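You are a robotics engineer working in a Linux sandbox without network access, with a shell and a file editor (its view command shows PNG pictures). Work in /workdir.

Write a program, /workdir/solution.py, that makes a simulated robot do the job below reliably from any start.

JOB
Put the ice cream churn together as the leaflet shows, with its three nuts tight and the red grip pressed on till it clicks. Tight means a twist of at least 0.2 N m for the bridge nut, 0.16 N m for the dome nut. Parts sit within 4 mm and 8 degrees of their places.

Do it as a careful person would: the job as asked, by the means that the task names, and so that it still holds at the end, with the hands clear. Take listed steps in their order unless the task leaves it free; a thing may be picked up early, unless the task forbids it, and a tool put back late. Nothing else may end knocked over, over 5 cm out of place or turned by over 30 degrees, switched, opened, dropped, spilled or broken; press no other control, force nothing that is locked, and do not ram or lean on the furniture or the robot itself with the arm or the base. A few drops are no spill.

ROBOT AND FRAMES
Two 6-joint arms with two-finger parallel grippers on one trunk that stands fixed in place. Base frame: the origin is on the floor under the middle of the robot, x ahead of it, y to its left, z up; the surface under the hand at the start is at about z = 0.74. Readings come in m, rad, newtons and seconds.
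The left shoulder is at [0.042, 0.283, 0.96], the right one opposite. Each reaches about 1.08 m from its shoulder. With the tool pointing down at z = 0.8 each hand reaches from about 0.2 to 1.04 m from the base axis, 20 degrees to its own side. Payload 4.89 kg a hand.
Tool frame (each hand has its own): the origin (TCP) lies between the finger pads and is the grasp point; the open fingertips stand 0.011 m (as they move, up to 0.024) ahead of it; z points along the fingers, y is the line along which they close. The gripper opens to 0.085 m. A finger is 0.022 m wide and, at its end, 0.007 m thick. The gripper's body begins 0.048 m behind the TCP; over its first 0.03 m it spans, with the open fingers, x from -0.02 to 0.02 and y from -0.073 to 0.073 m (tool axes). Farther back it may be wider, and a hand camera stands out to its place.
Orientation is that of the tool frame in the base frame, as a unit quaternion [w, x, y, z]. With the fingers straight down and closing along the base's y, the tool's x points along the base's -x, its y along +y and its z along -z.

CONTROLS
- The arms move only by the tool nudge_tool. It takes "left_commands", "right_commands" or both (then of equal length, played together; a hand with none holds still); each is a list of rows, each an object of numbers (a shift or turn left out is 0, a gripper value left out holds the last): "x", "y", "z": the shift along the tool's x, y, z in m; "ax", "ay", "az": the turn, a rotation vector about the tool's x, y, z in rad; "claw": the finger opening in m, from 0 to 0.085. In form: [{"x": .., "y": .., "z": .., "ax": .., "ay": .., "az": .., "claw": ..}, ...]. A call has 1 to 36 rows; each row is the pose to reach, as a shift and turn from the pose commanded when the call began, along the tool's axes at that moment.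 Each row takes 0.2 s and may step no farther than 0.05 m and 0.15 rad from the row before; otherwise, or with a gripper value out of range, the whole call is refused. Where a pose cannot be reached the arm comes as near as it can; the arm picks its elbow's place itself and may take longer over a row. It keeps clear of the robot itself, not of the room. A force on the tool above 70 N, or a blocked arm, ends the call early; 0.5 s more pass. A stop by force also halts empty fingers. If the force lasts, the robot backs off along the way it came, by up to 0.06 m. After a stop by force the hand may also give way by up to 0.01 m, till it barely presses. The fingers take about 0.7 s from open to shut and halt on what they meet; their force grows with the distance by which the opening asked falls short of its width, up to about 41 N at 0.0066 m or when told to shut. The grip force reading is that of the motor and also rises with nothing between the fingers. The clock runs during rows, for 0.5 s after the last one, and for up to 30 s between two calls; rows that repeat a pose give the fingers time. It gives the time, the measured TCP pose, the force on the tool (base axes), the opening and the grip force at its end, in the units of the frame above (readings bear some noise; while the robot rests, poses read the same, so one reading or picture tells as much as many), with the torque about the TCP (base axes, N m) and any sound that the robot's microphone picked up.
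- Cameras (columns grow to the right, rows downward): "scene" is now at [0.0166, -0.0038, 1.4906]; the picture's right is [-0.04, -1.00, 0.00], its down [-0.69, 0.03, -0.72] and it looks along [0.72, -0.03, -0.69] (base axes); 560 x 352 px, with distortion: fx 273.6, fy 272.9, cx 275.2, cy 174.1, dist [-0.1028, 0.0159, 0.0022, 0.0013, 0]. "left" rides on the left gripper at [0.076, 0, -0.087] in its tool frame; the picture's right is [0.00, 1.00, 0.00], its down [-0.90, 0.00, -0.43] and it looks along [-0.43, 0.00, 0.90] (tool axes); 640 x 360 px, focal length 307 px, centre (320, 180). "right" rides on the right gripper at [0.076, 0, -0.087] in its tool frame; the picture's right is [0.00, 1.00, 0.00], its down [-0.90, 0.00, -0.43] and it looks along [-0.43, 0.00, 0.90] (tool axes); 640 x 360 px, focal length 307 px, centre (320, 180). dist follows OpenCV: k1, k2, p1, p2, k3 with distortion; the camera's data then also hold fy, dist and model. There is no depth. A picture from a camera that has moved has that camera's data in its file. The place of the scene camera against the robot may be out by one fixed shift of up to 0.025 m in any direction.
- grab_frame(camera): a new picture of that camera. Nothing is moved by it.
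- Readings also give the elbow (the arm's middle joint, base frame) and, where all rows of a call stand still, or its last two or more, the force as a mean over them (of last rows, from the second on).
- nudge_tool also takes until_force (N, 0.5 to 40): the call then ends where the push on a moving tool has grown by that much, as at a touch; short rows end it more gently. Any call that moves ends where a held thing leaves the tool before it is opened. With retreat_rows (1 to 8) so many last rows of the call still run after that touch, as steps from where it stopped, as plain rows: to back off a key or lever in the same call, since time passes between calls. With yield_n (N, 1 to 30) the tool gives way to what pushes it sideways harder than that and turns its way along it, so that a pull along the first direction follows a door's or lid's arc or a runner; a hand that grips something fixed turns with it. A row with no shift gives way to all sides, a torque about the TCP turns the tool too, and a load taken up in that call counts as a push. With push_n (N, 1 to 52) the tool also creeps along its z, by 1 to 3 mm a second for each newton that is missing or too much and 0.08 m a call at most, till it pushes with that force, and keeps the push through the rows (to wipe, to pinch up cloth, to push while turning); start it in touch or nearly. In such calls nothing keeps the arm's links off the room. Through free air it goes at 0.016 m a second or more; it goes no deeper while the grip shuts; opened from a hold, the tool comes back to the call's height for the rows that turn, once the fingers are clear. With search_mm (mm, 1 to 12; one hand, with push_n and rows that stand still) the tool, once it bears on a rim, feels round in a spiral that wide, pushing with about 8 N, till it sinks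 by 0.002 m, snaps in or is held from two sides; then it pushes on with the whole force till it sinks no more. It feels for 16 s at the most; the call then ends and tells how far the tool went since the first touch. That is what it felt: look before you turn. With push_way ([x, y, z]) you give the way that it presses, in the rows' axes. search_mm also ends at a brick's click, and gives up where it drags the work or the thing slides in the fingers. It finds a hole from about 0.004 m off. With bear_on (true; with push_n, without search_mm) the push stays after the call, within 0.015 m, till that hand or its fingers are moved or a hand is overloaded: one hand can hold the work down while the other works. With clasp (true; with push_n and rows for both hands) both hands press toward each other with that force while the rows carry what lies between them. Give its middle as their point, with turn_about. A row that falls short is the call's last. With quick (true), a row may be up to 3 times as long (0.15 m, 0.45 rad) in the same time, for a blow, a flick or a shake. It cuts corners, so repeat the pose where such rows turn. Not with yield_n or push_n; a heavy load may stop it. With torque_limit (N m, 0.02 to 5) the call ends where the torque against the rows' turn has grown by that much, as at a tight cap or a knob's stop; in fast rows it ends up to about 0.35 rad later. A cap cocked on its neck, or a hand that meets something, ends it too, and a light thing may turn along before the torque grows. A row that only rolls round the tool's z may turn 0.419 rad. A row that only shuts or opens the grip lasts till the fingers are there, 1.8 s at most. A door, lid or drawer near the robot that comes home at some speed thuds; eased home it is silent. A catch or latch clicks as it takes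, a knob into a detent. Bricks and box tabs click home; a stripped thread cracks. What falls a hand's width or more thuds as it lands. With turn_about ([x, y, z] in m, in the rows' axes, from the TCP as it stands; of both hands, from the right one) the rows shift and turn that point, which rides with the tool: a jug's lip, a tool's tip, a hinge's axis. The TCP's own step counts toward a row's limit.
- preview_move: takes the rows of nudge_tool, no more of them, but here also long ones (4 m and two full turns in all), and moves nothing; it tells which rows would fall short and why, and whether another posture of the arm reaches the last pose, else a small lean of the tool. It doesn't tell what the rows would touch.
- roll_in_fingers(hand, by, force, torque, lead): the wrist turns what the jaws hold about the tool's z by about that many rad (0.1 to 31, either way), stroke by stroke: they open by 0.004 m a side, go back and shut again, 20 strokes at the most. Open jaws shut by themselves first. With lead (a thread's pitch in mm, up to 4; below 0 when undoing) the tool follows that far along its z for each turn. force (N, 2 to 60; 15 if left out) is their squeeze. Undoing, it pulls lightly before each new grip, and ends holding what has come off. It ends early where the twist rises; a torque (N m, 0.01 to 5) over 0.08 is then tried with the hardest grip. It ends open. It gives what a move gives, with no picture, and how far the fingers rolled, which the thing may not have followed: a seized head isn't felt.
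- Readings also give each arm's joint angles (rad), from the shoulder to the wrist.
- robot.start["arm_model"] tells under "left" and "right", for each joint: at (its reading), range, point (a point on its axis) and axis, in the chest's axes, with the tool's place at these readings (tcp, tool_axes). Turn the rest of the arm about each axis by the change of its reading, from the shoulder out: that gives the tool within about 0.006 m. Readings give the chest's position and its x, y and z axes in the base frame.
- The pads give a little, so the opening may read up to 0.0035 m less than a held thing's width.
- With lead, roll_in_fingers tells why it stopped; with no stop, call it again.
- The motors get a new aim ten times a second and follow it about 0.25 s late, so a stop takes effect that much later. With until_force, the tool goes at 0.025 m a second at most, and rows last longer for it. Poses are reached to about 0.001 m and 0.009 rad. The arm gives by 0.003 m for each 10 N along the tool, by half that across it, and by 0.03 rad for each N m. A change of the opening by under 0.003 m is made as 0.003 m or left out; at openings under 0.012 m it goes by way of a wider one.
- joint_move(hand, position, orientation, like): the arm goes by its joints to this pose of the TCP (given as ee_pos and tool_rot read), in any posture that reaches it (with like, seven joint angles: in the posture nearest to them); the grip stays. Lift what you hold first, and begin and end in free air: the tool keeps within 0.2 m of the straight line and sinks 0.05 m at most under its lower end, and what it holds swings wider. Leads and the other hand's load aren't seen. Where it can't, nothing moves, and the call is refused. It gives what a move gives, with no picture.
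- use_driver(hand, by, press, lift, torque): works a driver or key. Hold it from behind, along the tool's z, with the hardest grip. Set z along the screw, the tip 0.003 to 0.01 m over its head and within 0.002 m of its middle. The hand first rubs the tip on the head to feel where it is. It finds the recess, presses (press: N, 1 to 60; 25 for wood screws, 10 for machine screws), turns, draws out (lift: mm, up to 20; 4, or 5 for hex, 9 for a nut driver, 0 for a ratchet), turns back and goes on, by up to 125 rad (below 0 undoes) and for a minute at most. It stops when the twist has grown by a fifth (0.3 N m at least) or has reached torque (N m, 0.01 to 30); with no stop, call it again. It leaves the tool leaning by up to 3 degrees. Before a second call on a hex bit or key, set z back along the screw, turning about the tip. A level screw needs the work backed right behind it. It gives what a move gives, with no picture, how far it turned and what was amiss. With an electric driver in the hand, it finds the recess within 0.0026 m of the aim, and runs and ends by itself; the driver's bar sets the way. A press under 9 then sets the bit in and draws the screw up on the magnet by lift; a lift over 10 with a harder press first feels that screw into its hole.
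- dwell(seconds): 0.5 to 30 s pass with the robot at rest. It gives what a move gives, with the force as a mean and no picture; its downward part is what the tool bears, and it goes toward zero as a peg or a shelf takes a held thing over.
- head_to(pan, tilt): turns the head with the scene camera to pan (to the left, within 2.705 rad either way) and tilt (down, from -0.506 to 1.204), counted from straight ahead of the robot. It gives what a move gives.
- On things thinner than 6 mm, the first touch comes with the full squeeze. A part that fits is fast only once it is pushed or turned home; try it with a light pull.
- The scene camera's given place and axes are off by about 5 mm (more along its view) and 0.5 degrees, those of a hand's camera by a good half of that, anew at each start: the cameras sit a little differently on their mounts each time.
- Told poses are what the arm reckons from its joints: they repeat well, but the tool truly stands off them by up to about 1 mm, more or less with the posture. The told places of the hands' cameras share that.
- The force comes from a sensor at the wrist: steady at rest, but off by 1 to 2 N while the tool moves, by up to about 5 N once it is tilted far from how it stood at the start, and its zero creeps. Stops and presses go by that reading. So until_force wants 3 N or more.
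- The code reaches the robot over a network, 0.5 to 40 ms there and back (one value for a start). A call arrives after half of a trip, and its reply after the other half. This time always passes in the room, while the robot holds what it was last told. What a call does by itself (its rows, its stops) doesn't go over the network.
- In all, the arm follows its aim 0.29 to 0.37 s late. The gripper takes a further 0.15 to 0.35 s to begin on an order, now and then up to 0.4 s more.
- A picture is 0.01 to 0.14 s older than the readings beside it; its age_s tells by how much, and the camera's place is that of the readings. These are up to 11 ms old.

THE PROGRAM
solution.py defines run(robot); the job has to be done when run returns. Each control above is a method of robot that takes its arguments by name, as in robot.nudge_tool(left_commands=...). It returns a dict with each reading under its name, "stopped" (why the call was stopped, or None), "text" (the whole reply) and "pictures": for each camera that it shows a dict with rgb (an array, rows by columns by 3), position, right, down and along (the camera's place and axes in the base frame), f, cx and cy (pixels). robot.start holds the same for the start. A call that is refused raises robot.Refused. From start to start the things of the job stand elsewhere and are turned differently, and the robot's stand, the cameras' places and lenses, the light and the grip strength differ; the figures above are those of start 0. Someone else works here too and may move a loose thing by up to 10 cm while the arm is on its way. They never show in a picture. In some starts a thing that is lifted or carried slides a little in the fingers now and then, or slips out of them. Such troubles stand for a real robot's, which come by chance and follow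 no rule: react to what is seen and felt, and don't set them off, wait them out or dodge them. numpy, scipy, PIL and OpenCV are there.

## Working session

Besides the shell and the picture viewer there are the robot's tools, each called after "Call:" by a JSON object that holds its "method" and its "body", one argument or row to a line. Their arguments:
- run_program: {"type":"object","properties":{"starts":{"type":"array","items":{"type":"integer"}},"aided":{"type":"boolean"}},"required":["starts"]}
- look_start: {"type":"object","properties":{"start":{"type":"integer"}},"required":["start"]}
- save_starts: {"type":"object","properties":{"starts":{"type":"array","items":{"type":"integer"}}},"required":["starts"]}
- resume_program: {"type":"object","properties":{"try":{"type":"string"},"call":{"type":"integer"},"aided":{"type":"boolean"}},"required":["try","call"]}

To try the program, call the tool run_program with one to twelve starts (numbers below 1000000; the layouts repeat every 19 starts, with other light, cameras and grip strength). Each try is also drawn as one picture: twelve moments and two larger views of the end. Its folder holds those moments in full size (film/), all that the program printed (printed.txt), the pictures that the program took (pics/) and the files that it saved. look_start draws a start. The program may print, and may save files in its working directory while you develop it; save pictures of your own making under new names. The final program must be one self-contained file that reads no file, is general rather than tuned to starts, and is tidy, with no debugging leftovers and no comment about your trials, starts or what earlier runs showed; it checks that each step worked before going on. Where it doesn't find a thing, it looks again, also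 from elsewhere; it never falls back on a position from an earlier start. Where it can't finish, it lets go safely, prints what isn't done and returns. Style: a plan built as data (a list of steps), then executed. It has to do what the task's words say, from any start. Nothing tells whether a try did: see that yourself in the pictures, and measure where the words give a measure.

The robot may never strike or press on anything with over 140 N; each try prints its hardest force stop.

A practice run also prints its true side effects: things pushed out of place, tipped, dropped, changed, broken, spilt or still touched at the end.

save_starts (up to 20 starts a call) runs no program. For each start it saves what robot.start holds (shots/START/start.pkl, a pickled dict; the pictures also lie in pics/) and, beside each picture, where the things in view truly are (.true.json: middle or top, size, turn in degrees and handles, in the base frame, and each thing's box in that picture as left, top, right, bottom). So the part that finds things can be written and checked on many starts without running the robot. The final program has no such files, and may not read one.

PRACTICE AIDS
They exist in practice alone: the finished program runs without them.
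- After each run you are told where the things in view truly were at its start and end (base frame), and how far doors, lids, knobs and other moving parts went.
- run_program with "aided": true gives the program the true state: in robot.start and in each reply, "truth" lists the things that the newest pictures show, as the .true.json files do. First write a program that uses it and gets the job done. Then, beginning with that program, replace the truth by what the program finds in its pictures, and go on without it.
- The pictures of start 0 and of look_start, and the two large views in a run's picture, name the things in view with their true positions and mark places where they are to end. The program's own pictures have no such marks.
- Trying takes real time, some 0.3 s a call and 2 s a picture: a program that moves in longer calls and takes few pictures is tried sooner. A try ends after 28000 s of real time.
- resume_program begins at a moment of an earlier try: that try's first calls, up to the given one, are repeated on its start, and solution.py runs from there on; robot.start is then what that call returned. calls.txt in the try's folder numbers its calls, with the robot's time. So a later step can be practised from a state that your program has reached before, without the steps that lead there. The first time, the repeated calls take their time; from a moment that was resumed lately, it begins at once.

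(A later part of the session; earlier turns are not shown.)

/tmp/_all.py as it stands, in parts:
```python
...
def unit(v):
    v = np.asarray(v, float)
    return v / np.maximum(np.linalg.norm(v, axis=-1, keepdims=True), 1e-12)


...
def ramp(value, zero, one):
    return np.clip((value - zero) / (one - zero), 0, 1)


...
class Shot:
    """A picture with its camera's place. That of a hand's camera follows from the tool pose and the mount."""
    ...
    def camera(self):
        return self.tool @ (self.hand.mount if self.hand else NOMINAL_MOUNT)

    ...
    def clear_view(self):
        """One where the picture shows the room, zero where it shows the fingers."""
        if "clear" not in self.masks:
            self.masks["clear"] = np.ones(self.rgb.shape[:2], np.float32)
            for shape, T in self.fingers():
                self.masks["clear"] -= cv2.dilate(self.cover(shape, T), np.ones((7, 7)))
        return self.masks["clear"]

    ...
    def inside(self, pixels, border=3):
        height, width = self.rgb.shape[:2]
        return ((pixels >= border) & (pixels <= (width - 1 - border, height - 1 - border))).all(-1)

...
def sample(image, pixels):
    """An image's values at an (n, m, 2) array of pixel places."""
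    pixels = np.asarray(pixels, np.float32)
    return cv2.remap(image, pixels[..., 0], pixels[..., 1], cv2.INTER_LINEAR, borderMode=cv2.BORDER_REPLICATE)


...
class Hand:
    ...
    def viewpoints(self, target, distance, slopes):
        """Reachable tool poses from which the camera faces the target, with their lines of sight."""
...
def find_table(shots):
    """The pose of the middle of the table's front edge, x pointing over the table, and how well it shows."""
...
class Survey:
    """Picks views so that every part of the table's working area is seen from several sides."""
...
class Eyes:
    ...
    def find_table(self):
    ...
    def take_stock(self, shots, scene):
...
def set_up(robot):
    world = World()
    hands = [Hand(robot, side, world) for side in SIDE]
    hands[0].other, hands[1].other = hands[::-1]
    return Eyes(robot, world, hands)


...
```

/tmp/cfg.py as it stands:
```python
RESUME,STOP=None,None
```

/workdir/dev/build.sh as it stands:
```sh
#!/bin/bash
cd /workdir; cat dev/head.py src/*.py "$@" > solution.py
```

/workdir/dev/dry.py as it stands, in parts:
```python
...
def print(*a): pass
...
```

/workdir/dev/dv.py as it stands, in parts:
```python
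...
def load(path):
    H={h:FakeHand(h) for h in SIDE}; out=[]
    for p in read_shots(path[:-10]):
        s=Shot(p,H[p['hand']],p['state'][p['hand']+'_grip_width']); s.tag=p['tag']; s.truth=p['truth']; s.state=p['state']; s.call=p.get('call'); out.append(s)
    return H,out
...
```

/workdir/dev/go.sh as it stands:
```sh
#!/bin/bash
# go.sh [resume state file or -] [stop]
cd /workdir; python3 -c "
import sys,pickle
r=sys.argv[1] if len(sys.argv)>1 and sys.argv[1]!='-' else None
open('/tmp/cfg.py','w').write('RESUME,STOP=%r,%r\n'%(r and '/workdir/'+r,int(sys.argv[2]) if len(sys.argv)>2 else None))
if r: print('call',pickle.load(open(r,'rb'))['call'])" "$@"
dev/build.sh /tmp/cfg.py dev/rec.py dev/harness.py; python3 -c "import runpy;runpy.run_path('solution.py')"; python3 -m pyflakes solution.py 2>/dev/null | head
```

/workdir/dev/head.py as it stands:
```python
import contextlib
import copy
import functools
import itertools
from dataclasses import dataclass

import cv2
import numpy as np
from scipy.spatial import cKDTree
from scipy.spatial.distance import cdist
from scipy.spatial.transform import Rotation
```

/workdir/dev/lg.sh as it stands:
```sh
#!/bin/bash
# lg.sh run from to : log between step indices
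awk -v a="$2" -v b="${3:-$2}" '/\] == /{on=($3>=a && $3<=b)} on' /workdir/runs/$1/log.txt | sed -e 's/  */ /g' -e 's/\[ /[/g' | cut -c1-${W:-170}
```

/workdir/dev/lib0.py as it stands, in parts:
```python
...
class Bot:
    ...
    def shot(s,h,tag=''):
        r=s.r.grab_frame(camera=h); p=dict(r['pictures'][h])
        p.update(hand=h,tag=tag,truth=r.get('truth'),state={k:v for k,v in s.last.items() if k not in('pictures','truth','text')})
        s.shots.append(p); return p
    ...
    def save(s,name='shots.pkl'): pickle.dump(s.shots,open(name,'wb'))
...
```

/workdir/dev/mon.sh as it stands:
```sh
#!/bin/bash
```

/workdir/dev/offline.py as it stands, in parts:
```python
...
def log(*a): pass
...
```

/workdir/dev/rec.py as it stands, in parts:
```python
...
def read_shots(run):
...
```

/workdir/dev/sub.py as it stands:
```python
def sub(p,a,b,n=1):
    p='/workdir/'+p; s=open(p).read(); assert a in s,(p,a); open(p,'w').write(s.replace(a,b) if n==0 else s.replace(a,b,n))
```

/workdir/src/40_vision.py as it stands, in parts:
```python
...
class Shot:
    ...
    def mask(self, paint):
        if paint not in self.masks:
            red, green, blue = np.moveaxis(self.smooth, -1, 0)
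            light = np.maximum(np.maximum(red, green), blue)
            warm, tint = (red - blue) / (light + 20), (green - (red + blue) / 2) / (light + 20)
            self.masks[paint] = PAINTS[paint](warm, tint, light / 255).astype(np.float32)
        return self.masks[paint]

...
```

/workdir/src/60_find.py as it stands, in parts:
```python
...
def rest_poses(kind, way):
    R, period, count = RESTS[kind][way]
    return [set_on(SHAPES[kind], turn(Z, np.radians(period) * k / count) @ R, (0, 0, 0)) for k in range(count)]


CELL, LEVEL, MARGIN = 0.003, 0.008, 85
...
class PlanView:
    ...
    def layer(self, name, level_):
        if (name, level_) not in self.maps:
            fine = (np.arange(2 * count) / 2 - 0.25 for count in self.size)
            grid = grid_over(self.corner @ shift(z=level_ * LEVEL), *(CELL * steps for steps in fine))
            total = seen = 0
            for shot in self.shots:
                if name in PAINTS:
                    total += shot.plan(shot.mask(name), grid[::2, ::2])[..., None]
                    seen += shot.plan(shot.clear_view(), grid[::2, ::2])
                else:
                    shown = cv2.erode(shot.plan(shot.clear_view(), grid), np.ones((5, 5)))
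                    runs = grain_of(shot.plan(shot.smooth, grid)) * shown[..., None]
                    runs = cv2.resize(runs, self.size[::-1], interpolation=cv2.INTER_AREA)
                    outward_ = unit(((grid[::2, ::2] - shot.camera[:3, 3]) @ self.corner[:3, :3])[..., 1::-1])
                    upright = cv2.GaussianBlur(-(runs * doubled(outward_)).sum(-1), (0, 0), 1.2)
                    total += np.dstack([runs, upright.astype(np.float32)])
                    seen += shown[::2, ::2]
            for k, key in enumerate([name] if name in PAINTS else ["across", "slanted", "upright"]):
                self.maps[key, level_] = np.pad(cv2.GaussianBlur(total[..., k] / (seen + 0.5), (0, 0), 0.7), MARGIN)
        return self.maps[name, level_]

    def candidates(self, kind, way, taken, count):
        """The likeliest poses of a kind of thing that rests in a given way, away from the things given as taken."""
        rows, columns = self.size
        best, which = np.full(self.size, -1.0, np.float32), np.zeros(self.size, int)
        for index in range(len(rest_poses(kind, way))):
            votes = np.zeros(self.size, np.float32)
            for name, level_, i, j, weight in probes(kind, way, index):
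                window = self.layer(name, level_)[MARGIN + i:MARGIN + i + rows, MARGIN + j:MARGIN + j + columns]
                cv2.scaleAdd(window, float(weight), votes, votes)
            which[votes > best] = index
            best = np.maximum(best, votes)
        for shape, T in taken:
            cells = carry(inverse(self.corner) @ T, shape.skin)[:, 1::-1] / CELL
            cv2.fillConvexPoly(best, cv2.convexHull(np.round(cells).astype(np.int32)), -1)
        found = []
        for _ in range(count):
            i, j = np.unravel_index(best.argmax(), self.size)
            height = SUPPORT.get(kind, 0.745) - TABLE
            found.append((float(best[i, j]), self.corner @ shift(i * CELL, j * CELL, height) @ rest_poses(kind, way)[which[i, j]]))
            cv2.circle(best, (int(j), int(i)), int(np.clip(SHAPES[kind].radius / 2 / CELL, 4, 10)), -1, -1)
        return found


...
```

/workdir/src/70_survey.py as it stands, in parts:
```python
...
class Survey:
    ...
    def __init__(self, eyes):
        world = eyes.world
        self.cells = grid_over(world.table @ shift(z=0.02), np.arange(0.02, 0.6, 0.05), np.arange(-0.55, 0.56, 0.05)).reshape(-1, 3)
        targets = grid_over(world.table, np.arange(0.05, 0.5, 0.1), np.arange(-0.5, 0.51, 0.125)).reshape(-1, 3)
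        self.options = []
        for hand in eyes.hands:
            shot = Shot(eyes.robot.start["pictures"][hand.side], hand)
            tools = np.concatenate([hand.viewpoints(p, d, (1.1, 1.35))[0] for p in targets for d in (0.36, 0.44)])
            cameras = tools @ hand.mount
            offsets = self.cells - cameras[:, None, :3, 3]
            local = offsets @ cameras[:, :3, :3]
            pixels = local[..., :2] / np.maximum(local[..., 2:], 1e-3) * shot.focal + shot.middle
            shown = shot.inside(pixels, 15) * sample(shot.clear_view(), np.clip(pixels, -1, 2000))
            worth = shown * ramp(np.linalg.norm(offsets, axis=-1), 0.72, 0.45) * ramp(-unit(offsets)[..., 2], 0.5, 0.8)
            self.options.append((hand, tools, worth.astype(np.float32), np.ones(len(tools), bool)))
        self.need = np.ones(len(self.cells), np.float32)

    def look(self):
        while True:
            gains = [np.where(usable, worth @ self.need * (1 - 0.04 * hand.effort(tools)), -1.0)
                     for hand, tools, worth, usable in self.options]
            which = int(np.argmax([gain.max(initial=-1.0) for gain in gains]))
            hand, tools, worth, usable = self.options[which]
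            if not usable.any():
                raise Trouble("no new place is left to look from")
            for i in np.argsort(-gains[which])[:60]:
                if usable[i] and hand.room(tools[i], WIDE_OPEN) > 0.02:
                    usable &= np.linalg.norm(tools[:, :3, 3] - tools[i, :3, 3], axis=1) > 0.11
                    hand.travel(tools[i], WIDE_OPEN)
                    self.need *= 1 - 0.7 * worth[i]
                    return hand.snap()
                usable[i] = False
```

```bash
cd /workdir; tail -qn1 runs/014_*/log.txt | cut -c1-250; cat /tmp/mon.txt 2>/dev/null | sort -k2 -n | tail -3; free -m; nproc; df -h /workdir | tail -1; du -sh runs
```

```text
[130] {'nudge_tool': (84, 259), 'grab_frame': (46, 38)} cpu 83
[1005] {'nudge_tool': (716, 2792), 'grab_frame': (283, 213), 'roll_in_fingers': (6, 713)} cpu 158
[730] {'nudge_tool': (479, 1610), 'grab_frame': (245, 171), 'roll_in_fingers': (6, 672)} cpu 165
[104] {'nudge_tool': (74, 202), 'grab_frame': (30, 23)} cpu 52
[1050] {'nudge_tool': (731, 2796), 'grab_frame': (293, 180), 'roll_in_fingers': (26, 4138)} cpu 170
[945] {'nudge_tool': (633, 2085), 'grab_frame': (286, 168), 'roll_in_fingers': (26, 4102)} cpu 174
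               total        used        free      shared  buff/cache   available
Mem:            3984         354        3422          13         435        3630
Swap:              0           0           0
2
/dev/vda        252G  3.4G   78G   5% /
2.0G	runs
```

```bash
cd /workdir; export OMP_NUM_THREADS=1; cat > /tmp/t.py <<'EOF'
import resource
rss=lambda: resource.getrusage(resource.RUSAGE_SELF).ru_maxrss//1024
exec(open('/workdir/dev/dv.py').read()); exec(open('/workdir/dev/offline.py').read()); print('import',rss())
run='008_start24'
P=pickle.load(open(f'/workdir/runs/{run}/start.pkl','rb'))
class R: start=P
w=set_up(R); H={h.side:h for h in w.hands}
S=[Shot(p,H[p['hand']],p['state'][p['hand']+'_grip_width']) for p in read_shots(run)][:9]; sc=Shot(P['pictures']['scene']); print('shots',rss())
w.world.table=find_table([sc])[0]; sv=Survey(w); print('survey',rss())
w.take_stock(S,sc); print('stock',rss())
EOF
python3 /tmp/t.py
```

```text
import 112
shots 150
survey 501
stock 501
```

```bash
cd /workdir; export OMP_NUM_THREADS=1; cat > /tmp/e.py <<'EOF'
exec(open('/workdir/dev/sub.py').read())
s=open('src/70_survey.py').read(); a=s.index('            tools = np.concatenate([hand'); b=s.index('        self.need = ')
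s=s[:a]+'''            batches = [hand.viewpoints(p, d, (1.1, 1.35))[0] for p in targets for d in (0.36, 0.44)]
            worth = np.concatenate([self.worth(shot, tools @ hand.mount) for tools in batches if len(tools)])
            self.options.append((hand, np.concatenate(batches), worth, np.ones(len(worth), bool)))
'''+s[b:]
s=s.replace('''    def look(self):''','''    def worth(self, shot, cameras):
        """How well each cell shows from each of the places of a camera."""
        offsets = self.cells - cameras[:, None, :3, 3]
        local = offsets @ cameras[:, :3, :3]
        pixels = local[..., :2] / np.maximum(local[..., 2:], 1e-3) * shot.focal + shot.middle
        shown = shot.inside(pixels, 15) * sample(shot.clear_view(), np.clip(pixels, -1, 2000))
        return np.float32(shown * ramp(np.linalg.norm(offsets, axis=-1), 0.72, 0.45) * ramp(-unit(offsets)[..., 2], 0.5, 0.8))

    def look(self):''')
open('src/70_survey.py','w').write(s)
EOF
python3 /tmp/e.py; python3 /tmp/t.py
```

```text
import 112
shots 151
survey 186
stock 399
```

```bash
cd /workdir; export OMP_NUM_THREADS=1; cat > /tmp/e.py <<'EOF'
exec(open('/workdir/dev/sub.py').read())
sub('src/60_find.py','''np.pad(cv2.GaussianBlur(total[..., k] / (seen + 0.5), (0, 0), 0.7), MARGIN)''','''np.float16(cv2.GaussianBlur(total[..., k] / (seen + 0.5), (0, 0), 0.7))''')
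sub('src/60_find.py','''        for index in range(len(rest_poses(kind, way))):
            votes''','''        padded = functools.cache(lambda *key: np.pad(np.float32(self.layer(*key)), MARGIN))
        for index in range(len(rest_poses(kind, way))):
            votes''')
sub('src/60_find.py','''window = self.layer(name, level_)[''','''window = padded(name, level_)[''')
sub('src/40_vision.py','''light / 255).astype(np.float32)
        return self.masks[paint]''','''light / 255).astype(np.float32)
        return self.masks[paint]''')
EOF
python3 /tmp/e.py; time python3 /tmp/t.py
```

```text
import 112
shots 149
survey 185
stock 335
real	1m10.274s
user	1m10.223s
sys	0m1.617s
```

```bash
cd /workdir; dev/go.sh; cp -r src old/src_0955; nohup dev/mon.sh >/dev/null 2>&1 & sleep 1
```

```text
(no output)
```

Call:
{"method": "run_program", "body": {
  "starts": [34,35,36,37,40,42,47,48,50,51],
  "aided": true
}}

```text
start 34: the program ran to its end; ended at 449 s after 207 calls; force stops 0; side effects: none; picture: runs/016_start34/film.png
truly, at the start (base frame, m): churn tub middle [0.83, -0.025, 0.82], turned -89.0 degrees; cream can middle [0.872, 0.158, 0.798], turned -93.0 degrees; freezer pack middle [0.952, 0.422, 0.787], turned -85.0 degrees; freezer pack middle [0.863, 0.284, 0.795], turned -91.0 degrees; freezer pack middle [1.037, 0.14, 0.749], turned -105.0 degrees; freezer pack middle [0.707, 0.469, 0.762], turned -97.0 degrees; churn dasher middle [0.935, -0.226, 0.836], turned -29.0 degrees; rim ring middle [0.76, 0.182, 0.754], turned -90.0 degrees; churn lid middle [0.745, 0.33, 0.76], turned -90.0 degrees; churn bridge middle [0.652, 0.27, 0.761], turned -90.0 degrees; brass bush middle [0.644, -0.339, 0.758], turned 21.0 degrees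; short spacer middle [0.648, -0.443, 0.754], turned 60.0 degrees; churn crank middle [0.854, -0.491, 0.764], turned -124.0 degrees; bridge nut middle [0.652, -0.287, 0.757], turned 110.0 degrees; bridge nut middle [0.605, -0.239, 0.751], turned -81.0 degrees; dome nut middle [0.788, -0.184, 0.754], turned -2.0 degrees
truly, at the end (base frame, m): churn tub middle [0.697, -0.054, 0.82], turned -88.0 degrees; cream can middle [0.698, -0.053, 0.804], turned -110.0 degrees; freezer pack middle [0.741, -0.094, 0.801], turned -132.0 degrees; freezer pack middle [0.738, -0.01, 0.801], turned -43.0 degrees; freezer pack middle [1.096, 0.151, 0.749], turned -105.0 degrees; freezer pack middle [0.656, -0.098, 0.801], turned 137.0 degrees; churn dasher middle [0.935, -0.226, 0.836], turned -29.0 degrees; rim ring middle [0.76, 0.182, 0.754], turned -90.0 degrees; churn lid middle [0.745, 0.33, 0.76], turned -90.0 degrees; churn bridge middle [0.652, 0.27, 0.761], turned -90.0 degrees; brass bush middle [0.644, -0.339, 0.758], turned 21.0 degrees; short spacer middle [0.648, -0.443, 0.754], turned 60.0 degrees; churn crank middle [0.854, -0.491, 0.764], turned -124.0 degrees; bridge nut middle [0.652, -0.287, 0.757], turned 110.0 degrees; bridge nut middle [0.605, -0.239, 0.751], turned -81.0 degrees; dome nut middle [0.788, -0.184, 0.754], turned -2.0 degrees
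Trouble: the pack has slipped out of the fingers
Trouble: the pack is no longer where it was
Trouble: the left hand finds no free way
Trouble: the left hand finds no free way
Trouble: the left hand finds no free way
Trouble: the left hand finds no free way
Trouble: the left hand finds no free way
Trouble: the left hand finds no free way
FAILED at put freezer pack 4 into a pocket 845

start 35: the program ran to its end; ended at 412 s after 187 calls; force stops 0; side effects: churn pack2 is still touched; picture: runs/016_start35/film.png
truly, at the start (base frame, m): churn tub middle [0.796, -0.021, 0.82], turned 163.0 degrees; cream can middle [0.88, 0.18, 0.798], turned -90.0 degrees; freezer pack middle [0.874, 0.388, 0.795], turned -103.0 degrees; freezer pack middle [0.747, 0.428, 0.787], turned 179.0 degrees; freezer pack middle [0.997, 0.258, 0.749], turned -88.0 degrees; freezer pack middle [0.64, 0.062, 0.762], turned 100.0 degrees; churn dasher middle [0.714, -0.225, 0.836], turned -129.0 degrees; rim ring middle [0.74, 0.175, 0.754], turned 89.0 degrees; churn lid middle [0.761, 0.316, 0.76], turned 89.0 degrees; churn bridge middle [0.652, 0.27, 0.761], turned -90.0 degrees; brass bush middle [0.817, -0.328, 0.758], turned 63.0 degrees; short spacer middle [0.623, -0.34, 0.754], turned -28.0 degrees; churn crank middle [0.919, -0.447, 0.764], turned 30.0 degrees; bridge nut middle [0.683, -0.327, 0.757], turned -167.0 degrees; bridge nut middle [0.812, -0.239, 0.757], turned 103.0 degrees; dome nut middle [0.712, -0.434, 0.758], turned 38.0 degrees
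truly, at the end (base frame, m): churn tub middle [0.697, -0.014, 0.82], turned 164.0 degrees; cream can middle [0.697, -0.013, 0.804], turned -107.0 degrees; freezer pack middle [0.75, 0.016, 0.801], turned -61.0 degrees; freezer pack middle [0.726, -0.066, 0.801], turned 29.0 degrees; freezer pack middle [0.455, 0.299, 1.102], turned -90.0 degrees; freezer pack middle [0.669, 0.039, 0.801], turned -151.0 degrees; churn dasher middle [0.714, -0.225, 0.836], turned -129.0 degrees; rim ring middle [0.74, 0.175, 0.754], turned 89.0 degrees; churn lid middle [0.761, 0.316, 0.76], turned 89.0 degrees; churn bridge middle [0.652, 0.27, 0.761], turned -90.0 degrees; brass bush middle [0.817, -0.328, 0.758], turned 63.0 degrees; short spacer middle [0.623, -0.34, 0.754], turned -28.0 degrees; churn crank middle [0.919, -0.447, 0.764], turned 30.0 degrees; bridge nut middle [0.683, -0.327, 0.757], turned -167.0 degrees; bridge nut middle [0.812, -0.239, 0.757], turned 103.0 degrees; dome nut middle [0.712, -0.434, 0.758], turned 38.0 degrees
Trouble: the left hand fell short of its goal
Trouble: row 1 steps farther than a row can; nothing moved
Trouble: row 1 steps farther than a row can; nothing moved
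Trouble: row 1 steps farther than a row can; nothing moved
FAILED at put freezer pack 4 into a pocket 800

start 36: the program ran to its end; ended at 2981 s after 933 calls; force stops 0; side effects: none; picture: runs/016_start36/film.png
truly, at the start (base frame, m): churn tub middle [0.837, 0.002, 0.82], turned -18.0 degrees; cream can middle [0.939, 0.238, 0.797], turned -17.0 degrees; freezer pack middle [0.973, 0.465, 0.749], turned -81.0 degrees; freezer pack middle [0.873, 0.385, 0.795], turned 139.0 degrees; freezer pack middle [0.797, 0.53, 0.762], turned 88.0 degrees; freezer pack middle [0.828, 0.298, 0.795], turned -24.0 degrees; churn dasher middle [0.932, -0.19, 0.836], turned 111.0 degrees; rim ring middle [0.748, 0.22, 0.754], turned -87.0 degrees; churn lid middle [0.714, 0.327, 0.76], turned 90.0 degrees; churn bridge middle [0.636, 0.303, 0.761], turned -87.0 degrees; brass bush middle [0.715, -0.459, 0.752], turned -179.0 degrees; short spacer middle [0.832, -0.242, 0.754], turned -130.0 degrees; churn crank middle [0.935, -0.311, 0.764], turned 127.0 degrees; bridge nut middle [0.828, -0.37, 0.757], turned 86.0 degrees; bridge nut middle [0.645, -0.172, 0.757], turned 65.0 degrees; dome nut middle [0.704, -0.154, 0.758], turned 132.0 degrees
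truly, at the end (base frame, m): churn tub middle [0.698, -0.014, 0.82], turned -21.0 degrees; cream can middle [0.697, -0.015, 0.804], turned -44.0 degrees; freezer pack middle [0.642, -0.039, 0.801], turned 114.0 degrees; freezer pack middle [0.721, -0.069, 0.801], turned 24.0 degrees; freezer pack middle [0.753, 0.011, 0.801], turned -65.0 degrees; freezer pack middle [0.673, 0.04, 0.801], turned -155.0 degrees; churn dasher middle [0.697, -0.015, 0.846], turned 158.0 degrees; rim ring middle [0.697, -0.016, 0.851], turned -108.0 degrees; churn lid middle [0.696, -0.016, 0.866], turned 62.0 degrees; churn bridge middle [0.697, -0.014, 0.885], turned -20.0 degrees; brass bush middle [0.728, -0.372, 0.758], turned 112.0 degrees; short spacer middle [0.832, -0.242, 0.754], turned -130.0 degrees; churn crank middle [0.935, -0.311, 0.764], turned 127.0 degrees; bridge nut middle [0.601, 0.022, 0.899], turned 109.0 degrees; bridge nut middle [0.794, -0.05, 0.899], turned 62.0 degrees; dome nut middle [0.704, -0.154, 0.758], turned 133.0 degrees
Trouble: no grasp on the bush was found
Trouble: the bush has slipped out of the fingers
Trouble: no grasp on the bush was found
Trouble: the bush has slipped out of the fingers
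Trouble: no grasp on the bush was found
Trouble: no grasp on the bush was found
Trouble: the bush has slipped out of the fingers
FAILED at put the bush into the bridge 5918

start 37: the program ran to its end; ended at 1443 s after 545 calls; force stops 0; side effects: churn dome is still touched; picture: runs/016_start37/film.png
truly, at the start (base frame, m): churn tub middle [0.817, -0.007, 0.82], turned -88.0 degrees; cream can middle [0.907, 0.199, 0.798], turned -112.0 degrees; freezer pack middle [0.745, 0.523, 0.762], turned 98.0 degrees; freezer pack middle [0.743, 0.283, 0.795], turned 50.0 degrees; freezer pack middle [0.998, 0.391, 0.749], turned -84.0 degrees; freezer pack middle [0.866, 0.382, 0.795], turned 118.0 degrees; churn dasher middle [0.911, -0.41, 0.836], turned -162.0 degrees; rim ring middle [0.75, 0.188, 0.754], turned 12.0 degrees; churn lid middle [0.737, 0.371, 0.76], turned -91.0 degrees; churn bridge middle [0.643, 0.312, 0.761], turned -91.0 degrees; brass bush middle [0.948, -0.205, 0.75], turned -85.0 degrees; short spacer middle [0.612, -0.441, 0.746], turned 73.0 degrees; churn crank middle [0.918, -0.318, 0.764], turned 158.0 degrees; bridge nut middle [0.609, -0.324, 0.751], turned 143.0 degrees; bridge nut middle [0.623, -0.162, 0.757], turned -8.0 degrees; dome nut middle [0.771, -0.304, 0.758], turned 111.0 degrees
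truly, at the end (base frame, m): churn tub middle [0.696, -0.041, 0.82], turned -84.0 degrees; cream can middle [0.696, -0.042, 0.804], turned -129.0 degrees; freezer pack middle [0.65, -0.004, 0.801], turned -130.0 degrees; freezer pack middle [0.735, 0.004, 0.801], turned 141.0 degrees; freezer pack middle [0.658, -0.088, 0.801], turned 139.0 degrees; freezer pack middle [0.743, -0.079, 0.801], turned 52.0 degrees; churn dasher middle [0.696, -0.041, 0.846], turned -85.0 degrees; rim ring middle [0.696, -0.041, 0.851], turned 10.0 degrees; churn lid middle [0.696, -0.042, 0.865], turned -127.0 degrees; churn bridge middle [0.697, -0.041, 0.885], turned 96.0 degrees; brass bush middle [0.696, -0.041, 0.892], turned -78.0 degrees; short spacer middle [0.696, -0.042, 0.908], turned -135.0 degrees; churn crank middle [0.668, -0.044, 0.929], turned -175.0 degrees; bridge nut middle [0.686, 0.061, 0.899], turned 26.0 degrees; bridge nut middle [0.707, -0.144, 0.899], turned -47.0 degrees; dome nut middle [0.428, -0.299, 1.13], turned 115.0 degrees
Trouble: the left hand fell short of its goal
Trouble: the dome has slid too far in the fingers
Trouble: there is no place to put the dome
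Trouble: there is no place to put the dome
Trouble: there is no place to put the dome
FAILED at put the dome nut on the shaft 2485

start 40: the program ran to its end; ended at 38 s after 8 calls; force stops 0; side effects: none; picture: runs/016_start40/film.png
truly, at the start (base frame, m): churn tub middle [0.604, -0.528, 0.82], turned -132.0 degrees; cream can middle [0.859, -0.493, 0.794], turned -144.0 degrees; freezer pack middle [1.071, -0.282, 0.749], turned -55.0 degrees; freezer pack middle [0.774, -0.382, 0.795], turned 25.0 degrees; freezer pack middle [0.902, -0.178, 0.795], turned -100.0 degrees; freezer pack middle [0.86, -0.311, 0.795], turned -142.0 degrees; churn dasher middle [0.493, -0.69, 0.836], turned -51.0 degrees; rim ring middle [0.724, -0.322, 0.754], turned -142.0 degrees; churn lid middle [0.831, -0.219, 0.76], turned -142.0 degrees; churn bridge middle [0.726, -0.183, 0.761], turned -142.0 degrees; brass bush middle [0.307, -0.769, 0.758], turned 140.0 degrees; short spacer middle [0.329, -0.686, 0.754], turned -28.0 degrees; churn crank middle [0.385, -0.806, 0.764], turned -152.0 degrees; bridge nut middle [0.562, -0.774, 0.757], turned -71.0 degrees; dome nut middle [0.36, -0.644, 0.758], turned 34.0 degrees; crank grip middle [0.33, -0.876, 0.759], turned 127.0 degrees
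truly, at the end (base frame, m): churn tub middle [0.604, -0.528, 0.82], turned -132.0 degrees; cream can middle [0.859, -0.493, 0.794], turned -144.0 degrees; freezer pack middle [1.071, -0.282, 0.749], turned -55.0 degrees; freezer pack middle [0.774, -0.382, 0.795], turned 25.0 degrees; freezer pack middle [0.902, -0.178, 0.795], turned -100.0 degrees; freezer pack middle [0.86, -0.311, 0.795], turned -142.0 degrees; churn dasher middle [0.493, -0.69, 0.836], turned -51.0 degrees; rim ring middle [0.724, -0.322, 0.754], turned -142.0 degrees; churn lid middle [0.831, -0.219, 0.76], turned -142.0 degrees; churn bridge middle [0.726, -0.183, 0.761], turned -142.0 degrees; brass bush middle [0.307, -0.769, 0.758], turned 140.0 degrees; short spacer middle [0.329, -0.686, 0.754], turned -28.0 degrees; churn crank middle [0.385, -0.806, 0.764], turned -152.0 degrees; bridge nut middle [0.562, -0.774, 0.757], turned -71.0 degrees; dome nut middle [0.36, -0.644, 0.758], turned 34.0 degrees; crank grip middle [0.33, -0.876, 0.759], turned 127.0 degrees
Trouble: the right hand finds no free way
Trouble: the right hand finds no free way
Trouble: the right hand finds no free way
Trouble: the right hand finds no free way
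Trouble: the right hand finds no free way
Trouble: the right hand finds no free way
Trouble: the right hand finds no free way
Trouble: the right hand finds no free way
FAILED at find the parts 102

start 42: the program ran to its end; ended at 1814 s after 631 calls; force stops 0; side effects: none; picture: runs/016_start42/film.png
truly, at the start (base frame, m): churn tub middle [0.865, 0.008, 0.82], turned 96.0 degrees; cream can middle [0.927, 0.215, 0.798], turned 97.0 degrees; freezer pack middle [0.935, 0.305, 0.795], turned -8.0 degrees; freezer pack middle [1.04, 0.451, 0.749], turned 68.0 degrees; freezer pack middle [0.778, 0.548, 0.749], turned -142.0 degrees; freezer pack middle [0.835, 0.345, 0.795], turned -90.0 degrees; churn dasher middle [1.06, -0.419, 0.767], turned -92.0 degrees; rim ring middle [0.76, 0.232, 0.754], turned -90.0 degrees; churn lid middle [0.745, 0.38, 0.76], turned -90.0 degrees; churn bridge middle [0.652, 0.32, 0.761], turned -90.0 degrees; brass bush middle [0.836, -0.273, 0.758], turned 65.0 degrees; short spacer middle [0.799, -0.402, 0.754], turned -177.0 degrees; churn crank middle [0.83, -0.32, 0.764], turned 0.0 degrees; bridge nut middle [0.741, -0.185, 0.757], turned -4.0 degrees; bridge nut middle [0.908, -0.213, 0.757], turned 179.0 degrees; dome nut middle [0.621, -0.442, 0.758], turned -38.0 degrees
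truly, at the end (base frame, m): churn tub middle [0.697, -0.033, 0.82], turned 93.0 degrees; cream can middle [0.696, -0.033, 0.804], turned 68.0 degrees; freezer pack middle [0.74, -0.074, 0.801], turned -132.0 degrees; freezer pack middle [0.657, -0.079, 0.801], turned 139.0 degrees; freezer pack middle [0.652, 0.007, 0.801], turned -133.0 degrees; freezer pack middle [0.737, 0.011, 0.801], turned -42.0 degrees; rim ring middle [0.697, -0.034, 0.851], turned -88.0 degrees; churn lid middle [0.697, -0.033, 0.864], turned -131.0 degrees; churn bridge middle [0.697, -0.033, 0.885], turned 93.0 degrees; brass bush middle [0.697, -0.033, 0.892], turned 78.0 degrees; short spacer middle [0.697, -0.033, 0.908], turned -150.0 degrees; churn crank middle [0.724, -0.033, 0.93], turned 0.0 degrees; bridge nut middle [0.702, -0.136, 0.899], turned 5.0 degrees; bridge nut middle [0.691, 0.07, 0.899], turned -161.0 degrees; dome nut middle [0.698, -0.033, 0.936], turned -77.0 degrees; crank grip middle [0.754, -0.033, 0.947], turned -53.0 degrees
Trouble: the left hand fell short of its goal
done 3658

start 47: the program ran to its end; ended at 459 s after 210 calls; force stops 0; side effects: churn pack0 is still touched; picture: runs/016_start47/film.png
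truly, at the start (base frame, m): churn tub middle [0.924, -0.008, 0.82], turned -172.0 degrees; cream can middle [0.743, 0.33, 0.798], turned -119.0 degrees; freezer pack middle [0.89, 0.56, 0.749], turned -161.0 degrees; freezer pack middle [0.934, 0.309, 0.795], turned 43.0 degrees; freezer pack middle [0.998, 0.246, 0.749], turned 87.0 degrees; freezer pack middle [0.863, 0.338, 0.795], turned -92.0 degrees; churn dasher middle [0.881, -0.19, 0.836], turned -91.0 degrees; rim ring middle [0.761, 0.164, 0.753], turned -96.0 degrees; churn lid middle [0.74, 0.454, 0.76], turned -80.0 degrees; churn bridge middle [0.652, 0.32, 0.761], turned -90.0 degrees; brass bush middle [0.748, -0.407, 0.758], turned 130.0 degrees; short spacer middle [0.715, -0.318, 0.754], turned 57.0 degrees; churn crank middle [0.894, -0.361, 0.764], turned 79.0 degrees; bridge nut middle [0.631, -0.438, 0.751], turned 35.0 degrees; bridge nut middle [0.801, -0.19, 0.757], turned -16.0 degrees; dome nut middle [0.685, -0.19, 0.758], turned -149.0 degrees
truly, at the end (base frame, m): churn tub middle [0.698, 0.023, 0.82], turned -173.0 degrees; cream can middle [0.697, 0.022, 0.804], turned -141.0 degrees; freezer pack middle [0.648, -0.105, 0.913], turned -38.0 degrees; freezer pack middle [0.734, 0.07, 0.801], turned 142.0 degrees; freezer pack middle [0.651, 0.059, 0.801], turned 52.0 degrees; freezer pack middle [0.744, -0.015, 0.801], turned -128.0 degrees; churn dasher middle [0.881, -0.19, 0.836], turned -91.0 degrees; rim ring middle [0.82, 0.24, 0.754], turned -64.0 degrees; churn bridge middle [0.652, 0.32, 0.761], turned -90.0 degrees; brass bush middle [0.748, -0.407, 0.758], turned 130.0 degrees; short spacer middle [0.715, -0.318, 0.754], turned 57.0 degrees; bridge nut middle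 [0.631, -0.438, 0.751], turned 35.0 degrees; bridge nut middle [0.801, -0.19, 0.757], turned -16.0 degrees; dome nut middle [0.685, -0.19, 0.758], turned -149.0 degrees; churn fittings board middle [0.773, -0.283, 0.751], turned -91.0 degrees; second door middle [0.474, -0.627, 1.022], slid to 0.0 (shut 0.0, open 0.375)
truly, parts that move: second door slides from 0 (shut) to 375 (open) mm: 0 at the start, 0 to 0 on the way, 0 at the end
Trouble: row 1 steps farther than a row can; nothing moved
Trouble: the left hand fell short of its goal
Trouble: the left hand fell short of its goal
Trouble: the left hand fell short of its goal
Trouble: the left hand fell short of its goal
Trouble: the left hand fell short of its goal
FAILED at put freezer pack 4 into a pocket 904

start 48: the program ran to its end; ended at 1105 s after 654 calls; force stops 0; side effects: churn seal is still touched; picture: runs/016_start48/film.png
truly, at the start (base frame, m): churn tub middle [0.8, -0.005, 0.82], turned -93.0 degrees; cream can middle [0.925, 0.229, 0.798], turned -52.0 degrees; freezer pack middle [0.871, 0.534, 0.762], turned -82.0 degrees; freezer pack middle [0.774, 0.545, 0.762], turned 103.0 degrees; freezer pack middle [1.011, 0.389, 0.749], turned 87.0 degrees; freezer pack middle [0.836, 0.311, 0.795], turned 94.0 degrees; churn dasher middle [0.821, -0.215, 0.836], turned 93.0 degrees; rim ring middle [0.754, 0.206, 0.754], turned 153.0 degrees; churn lid middle [0.745, 0.38, 0.76], turned -90.0 degrees; churn bridge middle [0.652, 0.32, 0.761], turned -90.0 degrees; brass bush middle [0.815, -0.412, 0.758], turned -122.0 degrees; short spacer middle [0.728, -0.337, 0.754], turned 49.0 degrees; churn crank middle [0.625, -0.174, 0.764], turned 102.0 degrees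; bridge nut middle [0.838, -0.314, 0.757], turned 101.0 degrees; bridge nut middle [0.611, -0.314, 0.751], turned -142.0 degrees; dome nut middle [0.737, -0.417, 0.758], turned -118.0 degrees
truly, at the end (base frame, m): churn tub middle [0.698, 0.043, 0.82], turned -94.0 degrees; cream can middle [0.698, 0.045, 0.804], turned -72.0 degrees; freezer pack middle [0.743, 0.082, 0.801], turned -49.0 degrees; freezer pack middle [0.654, 0.003, 0.801], turned 132.0 degrees; freezer pack middle [0.658, 0.088, 0.801], turned -139.0 degrees; freezer pack middle [0.737, -0.002, 0.801], turned 42.0 degrees; churn dasher middle [0.698, 0.045, 0.846], turned 93.0 degrees; rim ring middle [0.428, 0.257, 1.131], turned 151.0 degrees; churn lid middle [0.745, 0.38, 0.76], turned -90.0 degrees; churn bridge middle [0.652, 0.32, 0.761], turned -90.0 degrees; brass bush middle [0.815, -0.412, 0.758], turned -122.0 degrees; short spacer middle [0.728, -0.337, 0.754], turned 49.0 degrees; churn crank middle [0.625, -0.174, 0.764], turned 102.0 degrees; bridge nut middle [0.838, -0.314, 0.757], turned 101.0 degrees; bridge nut middle [0.611, -0.314, 0.751], turned -142.0 degrees; dome nut middle [0.737, -0.417, 0.758], turned -118.0 degrees
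Trouble: the ring does not go into its place
Trouble: the ring has slipped out of the fingers
Trouble: the ring does not go into its place
Trouble: there is no place to put the ring
Trouble: there is no place to put the ring
Trouble: there is no place to put the ring
FAILED at put the rim ring on the can 2087

start 50: the program ran to its end; ended at 663 s after 299 calls; force stops 0; side effects: none; picture: runs/016_start50/film.png
truly, at the start (base frame, m): churn tub middle [0.783, 0.006, 0.82], turned -89.0 degrees; cream can middle [0.909, 0.237, 0.798], turned 169.0 degrees; freezer pack middle [0.864, 0.354, 0.795], turned -87.0 degrees; freezer pack middle [1.001, 0.407, 0.749], turned -68.0 degrees; freezer pack middle [0.776, 0.534, 0.762], turned -136.0 degrees; freezer pack middle [0.837, 0.275, 0.795], turned -92.0 degrees; churn dasher middle [0.926, -0.218, 0.836], turned 172.0 degrees; rim ring middle [0.737, 0.204, 0.754], turned -31.0 degrees; churn lid middle [0.734, 0.375, 0.76], turned -92.0 degrees; churn bridge middle [0.639, 0.318, 0.761], turned -92.0 degrees; brass bush middle [0.958, -0.332, 0.752], turned -87.0 degrees; short spacer middle [0.721, -0.432, 0.754], turned -66.0 degrees; churn crank middle [0.812, -0.176, 0.764], turned -116.0 degrees; bridge nut middle [0.74, -0.347, 0.757], turned 150.0 degrees; bridge nut middle [0.607, -0.356, 0.751], turned -53.0 degrees; dome nut middle [0.821, -0.386, 0.758], turned -14.0 degrees
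truly, at the end (base frame, m): churn tub middle [0.697, 0.057, 0.82], turned -85.0 degrees; cream can middle [0.697, 0.057, 0.804], turned 149.0 degrees; freezer pack middle [0.742, 0.018, 0.801], turned -130.0 degrees; freezer pack middle [0.65, 0.095, 0.801], turned 49.0 degrees; freezer pack middle [0.659, 0.011, 0.801], turned -39.0 degrees; freezer pack middle [0.736, 0.103, 0.801], turned -40.0 degrees; churn dasher middle [0.697, 0.057, 0.846], turned -175.0 degrees; rim ring middle [0.697, 0.057, 0.851], turned -6.0 degrees; churn lid middle [0.697, 0.057, 0.866], turned -122.0 degrees; churn bridge middle [0.64, 0.318, 0.761], turned -92.0 degrees; brass bush middle [0.958, -0.332, 0.752], turned -87.0 degrees; short spacer middle [0.721, -0.432, 0.754], turned -67.0 degrees; churn crank middle [0.812, -0.176, 0.764], turned -116.0 degrees; bridge nut middle [0.74, -0.347, 0.757], turned 150.0 degrees; bridge nut middle [0.607, -0.356, 0.751], turned -53.0 degrees; dome nut middle [0.821, -0.386, 0.758], turned -14.0 degrees
Trouble: the bridge has slipped out of the fingers
Trouble: the left hand finds no free way
Trouble: the left hand finds no free way
Trouble: the left hand finds no free way
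Trouble: the left hand finds no free way
Trouble: the left hand finds no free way
Trouble: the left hand finds no free way
FAILED at put the bridge on the studs 1121

start 51: the program ran to its end; ended at 1795 s after 650 calls; force stops 0; side effects: none; picture: runs/016_start51/film.png
truly, at the start (base frame, m): churn tub middle [0.778, 0.012, 0.82], turned -177.0 degrees; cream can middle [0.948, 0.211, 0.796], turned 114.0 degrees; freezer pack middle [0.936, 0.399, 0.795], turned -102.0 degrees; freezer pack middle [0.919, 0.316, 0.795], turned -102.0 degrees; freezer pack middle [0.896, 0.399, 0.795], turned 64.0 degrees; freezer pack middle [0.775, 0.315, 0.795], turned -88.0 degrees; churn dasher middle [0.803, -0.174, 0.836], turned -30.0 degrees; rim ring middle [0.77, 0.223, 0.754], turned 84.0 degrees; churn lid middle [0.805, 0.474, 0.759], turned -85.0 degrees; churn bridge middle [0.666, 0.342, 0.761], turned -102.0 degrees; brass bush middle [0.6, -0.219, 0.752], turned -89.0 degrees; short spacer middle [0.938, -0.372, 0.754], turned -77.0 degrees; churn crank middle [0.829, -0.349, 0.764], turned 105.0 degrees; bridge nut middle [0.668, -0.41, 0.757], turned -142.0 degrees; bridge nut middle [0.908, -0.224, 0.757], turned 10.0 degrees; dome nut middle [0.747, -0.303, 0.758], turned -27.0 degrees
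truly, at the end (base frame, m): churn tub middle [0.698, 0.032, 0.82], turned -180.0 degrees; cream can middle [0.698, 0.033, 0.804], turned 96.0 degrees; freezer pack middle [0.74, 0.075, 0.801], turned -44.0 degrees; freezer pack middle [0.656, -0.011, 0.801], turned 135.0 degrees; freezer pack middle [0.741, -0.011, 0.801], turned 45.0 degrees; freezer pack middle [0.655, 0.074, 0.801], turned -135.0 degrees; rim ring middle [0.699, 0.031, 0.851], turned 63.0 degrees; churn lid middle [0.698, 0.032, 0.865], turned -121.0 degrees; churn bridge middle [0.698, 0.032, 0.885], turned -180.0 degrees; brass bush middle [0.699, 0.031, 0.892], turned -70.0 degrees; short spacer middle [0.698, 0.031, 0.908], turned -27.0 degrees; churn crank middle [0.699, 0.004, 0.93], turned -89.0 degrees; bridge nut middle [0.595, 0.031, 0.899], turned -114.0 degrees; bridge nut middle [0.801, 0.033, 0.899], turned 45.0 degrees; dome nut middle [0.698, 0.03, 0.936], turned -68.0 degrees; crank grip middle [0.699, -0.025, 0.946], turned -147.0 degrees
done 3602
```

```bash
cd /workdir; sort -k2 -n /tmp/mon.txt | tail -2; pkill -f mon.sh; for s in 34 35 47; do echo "--- $s"; W=190 dev/lg.sh 016_start$s 6 6 | head -24; done; echo --- 40;  head -12 runs/016_start40/log.txt | cut -c1-170
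```

```text
10:02:01 2916 1067 load 16.87 331 328 324 
10:03:01 2921 1063 load 16.03 336 334 315 
--- 34
[199] == 6 put freezer pack 4 into a pocket real 816 sim 424
[204] locate pack 0.49 0.72 [1.0374 0.1406 0.7486] 90 0.7397
[204] aside pack 0 [0.7 0.49 0.74]
[206] pregrasp pack 0.01 [0. -0.1 -0.2 -1.1 5.2 -0.8]
[206] TROUBLE the pack is no longer where it was
[206] == 6 put freezer pack 4 into a pocket real 832 sim 439
[206] TROUBLE the left hand finds no free way
[206] == 6 put freezer pack 4 into a pocket real 833 sim 439
[206] TROUBLE the left hand finds no free way
[206] == 6 put freezer pack 4 into a pocket real 834 sim 439
[206] TROUBLE the left hand finds no free way
[206] == 6 put freezer pack 4 into a pocket real 835 sim 439
[206] TROUBLE the left hand finds no free way
[206] == 6 put freezer pack 4 into a pocket real 836 sim 439
[206] TROUBLE the left hand finds no free way
[206] == 6 put freezer pack 4 into a pocket real 837 sim 439
[206] TROUBLE the left hand finds no free way
[207] {'nudge_tool': (140, 397), 'grab_frame': (67, 54)} cpu 121
--- 35
[163] == 6 put freezer pack 4 into a pocket real 736 sim 364
[167] locate pack 0.37 0.63 [0.9965 0.2588 0.749 ] 90 0.7401
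[167] move left 1.4 [45, 45]
[169] pregrasp pack 0.53 [0.1 -0.3 -0.6 -2.9 7.4 -1.3]
[172] gripped None 44.0 44.0 [0.2 0. 0. -0.5 0.1 1.2] [1.4 -1.9 2.6]
[177] TEXT nudge_tool left hand out of reach, approached as far as the arm can: row 9 (row 9: the arm would meet the other arm; short by 0.03 m and 0.0 rad) ['t']
[177] TROUBLE the left hand fell short of its goal
[179] TEXT nudge_tool left hand out of reach, approached as far as the arm can: row 1 (row 1: the arm would meet the other arm; short by 0.023 m and 0.0 rad) ['t']
[179] TROUBLE row 1 steps farther than a row can; nothing moved
[181] TEXT nudge_tool left hand out of reach, approached as far as the arm can: row 1 (row 1: the arm would meet the other arm; short by 0.023 m and 0.0 rad) ['t']
[181] TROUBLE row 1 steps farther than a row can; nothing moved
[183] TEXT nudge_tool left hand out of reach, approached as far as the arm can: row 1 (row 1: the arm would meet the other arm; short by 0.023 m and 0.0 rad) ['t']
[183] TROUBLE row 1 steps farther than a row can; nothing moved
[184] {'nudge_tool': (126, 373), 'grab_frame': (58, 51)} cpu 117
--- 47
[186] == 6 put freezer pack 4 into a pocket real 828 sim 406
[190] locate pack 0.47 0.71 [0.89 0.559 0.7486] 90 0.7397
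[190] move left 1.4 [30, 60]
[192] pregrasp pack 0.62 [-0.1 0.1 -0.4 -4.9 -8.9 -1.7]
[195] gripped None 44.0 44.0 [0. 0.1 1.1 -0.7 0.2 -2.4] [2.2 -0.6 0.3]
[202] TEXT nudge_tool left hand out of reach, approached as far as the arm can: row 4 (row 4: the arm would meet the other arm; short by 0.008 m and 0.0 rad) ['t']
[202] TROUBLE the left hand fell short of its goal
[204] TEXT nudge_tool left hand out of reach, approached as far as the arm can: row 1 (row 1: the arm would meet the other arm; short by 0.026 m and 0.0 rad) ['t']
[204] TROUBLE the left hand fell short of its goal
[206] TEXT nudge_tool left hand out of reach, approached as far as the arm can: row 1 (row 1: the arm would meet the other arm; short by 0.026 m and 0.0 rad) ['t']
[206] TROUBLE the left hand fell short of its goal
[208] TEXT nudge_tool left hand out of reach, approached as far as the arm can: row 1 (row 1: the arm would meet the other arm; short by 0.026 m and 0.0 rad) ['t']
[208] TROUBLE the left hand fell short of its goal
[209] TEXT nudge_tool left hand out of reach, approached as far as the arm can: row 1 (row 1: the arm would meet the other arm; short by 0.028 m and 0.122 rad) ['t']
[209] TROUBLE the left hand fell short of its goal
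[209] {'nudge_tool': (146, 442), 'grab_frame': (63, 50)} cpu 129
--- 40
[0] == 0 find the parts real 0 sim 0
[0] TROUBLE the right hand finds no free way
[1] == 0 find the parts real 9 sim 5
[1] TROUBLE the right hand finds no free way
[2] == 0 find the parts real 16 sim 10
[2] TROUBLE the right hand finds no free way
[3] == 0 find the parts real 25 sim 15
[3] TROUBLE the right hand finds no free way
[4] == 0 find the parts real 39 sim 20
[4] TROUBLE the right hand finds no free way
[5] == 0 find the parts real 56 sim 25
[5] TROUBLE the right hand finds no free way
```

```bash
cd /workdir; sed -n '175,179p' runs/016_start35/calls.txt | cut -c1-260; grep -h "other arm\|out of reach" runs/01[1-6]*/log.txt | cut -c1-150 | awk '{$1="";print}' | sort | uniq -c | sort -rn | head; cat > /tmp/t.py <<'EOF'
exec(open('/workdir/dev/dv.py').read()); exec(open('/workdir/dev/offline.py').read())
for run in ('016_start35','016_start47','016_start42','016_start37'):
    S=read_shots(run); L=[l for l in open(f'runs/{run}/log.txt') if 'other arm' in l]; c=int(L[0][1:L[0].index(']')]); print(L[0][:160])
    s=[p for p in S if p['call']<=c][-1]['state']; print(run,c,'right',s['right_ee_pos'],s['right_joint angles'],'left',s['left_ee_pos'],s['left_joint angles'])
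EOF
python3 /tmp/t.py
```

```text
175 394.3 s nudge_tool
176 394.3 s grab_frame
177 397.0 s nudge_tool
178 398.1 s nudge_tool
179 400.4 s nudge_tool
      3  TEXT nudge_tool left hand out of reach, approached as far as the arm can: row 1 (row 1: the arm would meet the other arm; short by 0.026 m and 0
      3  TEXT nudge_tool left hand out of reach, approached as far as the arm can: row 1 (row 1: the arm would meet the other arm; short by 0.023 m and 0
      1  TEXT nudge_tool left hand out of reach, approached as far as the arm can: row 9 (row 9: the arm would meet the other arm; short by 0.03 m and 0.
      1  TEXT nudge_tool left hand out of reach, approached as far as the arm can: row 4 (row 4: the arm would meet the other arm; short by 0.008 m and 0
      1  TEXT nudge_tool left hand out of reach, approached as far as the arm can: row 27 (row 27: the arm would meet the other arm; short by 0.003 m and
      1  TEXT nudge_tool left hand out of reach, approached as far as the arm can: row 24 (row 24: the arm would meet the other arm; short by 0.007 m and
      1  TEXT nudge_tool left hand out of reach, approached as far as the arm can: row 21 (row 21: the arm would meet the other arm; short by 0.016 m and
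      1  TEXT nudge_tool left hand out of reach, approached as far as the arm can: row 1 (row 1: the arm would meet the other arm; short by 0.028 m and 0
[177] TEXT nudge_tool left hand out of reach, approached as far as the arm can: row 9 (row 9: the arm would meet the other arm; short by 0.03 m and 0.0 rad) ['t
016_start35 177 right [0.4301, -0.2999, 1.1498] [-0.037, -0.3, 0.0, 1.805, 1.503, 1.573, -0.037] left [0.5548, -0.0301, 0.859] [0.784, 0.663, 0.0, 1.745, 2.677, 2.314, -1.96]
[154] TEXT nudge_tool left hand out of reach, approached as far as the arm can: row 27 (row 27: the arm would meet the other arm; short by 0.003 m and 0.017 rad
016_start47 154 right [0.4303, -0.3001, 1.149] [-0.042, -0.302, 0.0, 1.808, 1.508, 1.567, -0.045] left [0.9276, 0.2491, 0.8058] [0.04, 0.974, 0.0, 1.236, 2.735, 1.562, -0.012]
[165] TEXT nudge_tool left hand out of reach, approached as far as the arm can: row 24 (row 24: the arm would meet the other arm; short by 0.007 m and 0.017 rad
016_start42 165 right [0.4303, -0.3, 1.1502] [-0.037, -0.298, 0.0, 1.803, 1.504, 1.573, -0.037] left [0.9747, 0.4772, 0.8069] [-0.295, 1.047, 0.0, 1.052, 2.524, 1.248, -0.613]
[134] TEXT nudge_tool left hand out of reach, approached as far as the arm can: row 21 (row 21: the arm would meet the other arm; short by 0.016 m and 0.07 rad)
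016_start37 134 right [0.4303, -0.3001, 1.1501] [-0.04, -0.3, 0.0, 1.805, 1.503, 1.567, -0.042] left [0.9284, 0.3828, 0.8071] [-0.115, 0.941, 0.0, 1.297, 2.758, 1.56, -0.014]
```

```bash
cd /workdir; python3 -c "
from PIL import Image
import glob
ims=[Image.open(sorted(glob.glob('runs/016_start%d/film/*'%s))[-1]).convert('RGB') for s in (35,47)]
print(ims[0].size)
w,h=ims[0].size
o=Image.new('RGB',(2*w,h)); [o.paste(im,(i*w,0)) for i,im in enumerate(ims)]; o.save('v/a.png')"
```

```text
(640, 400)
```

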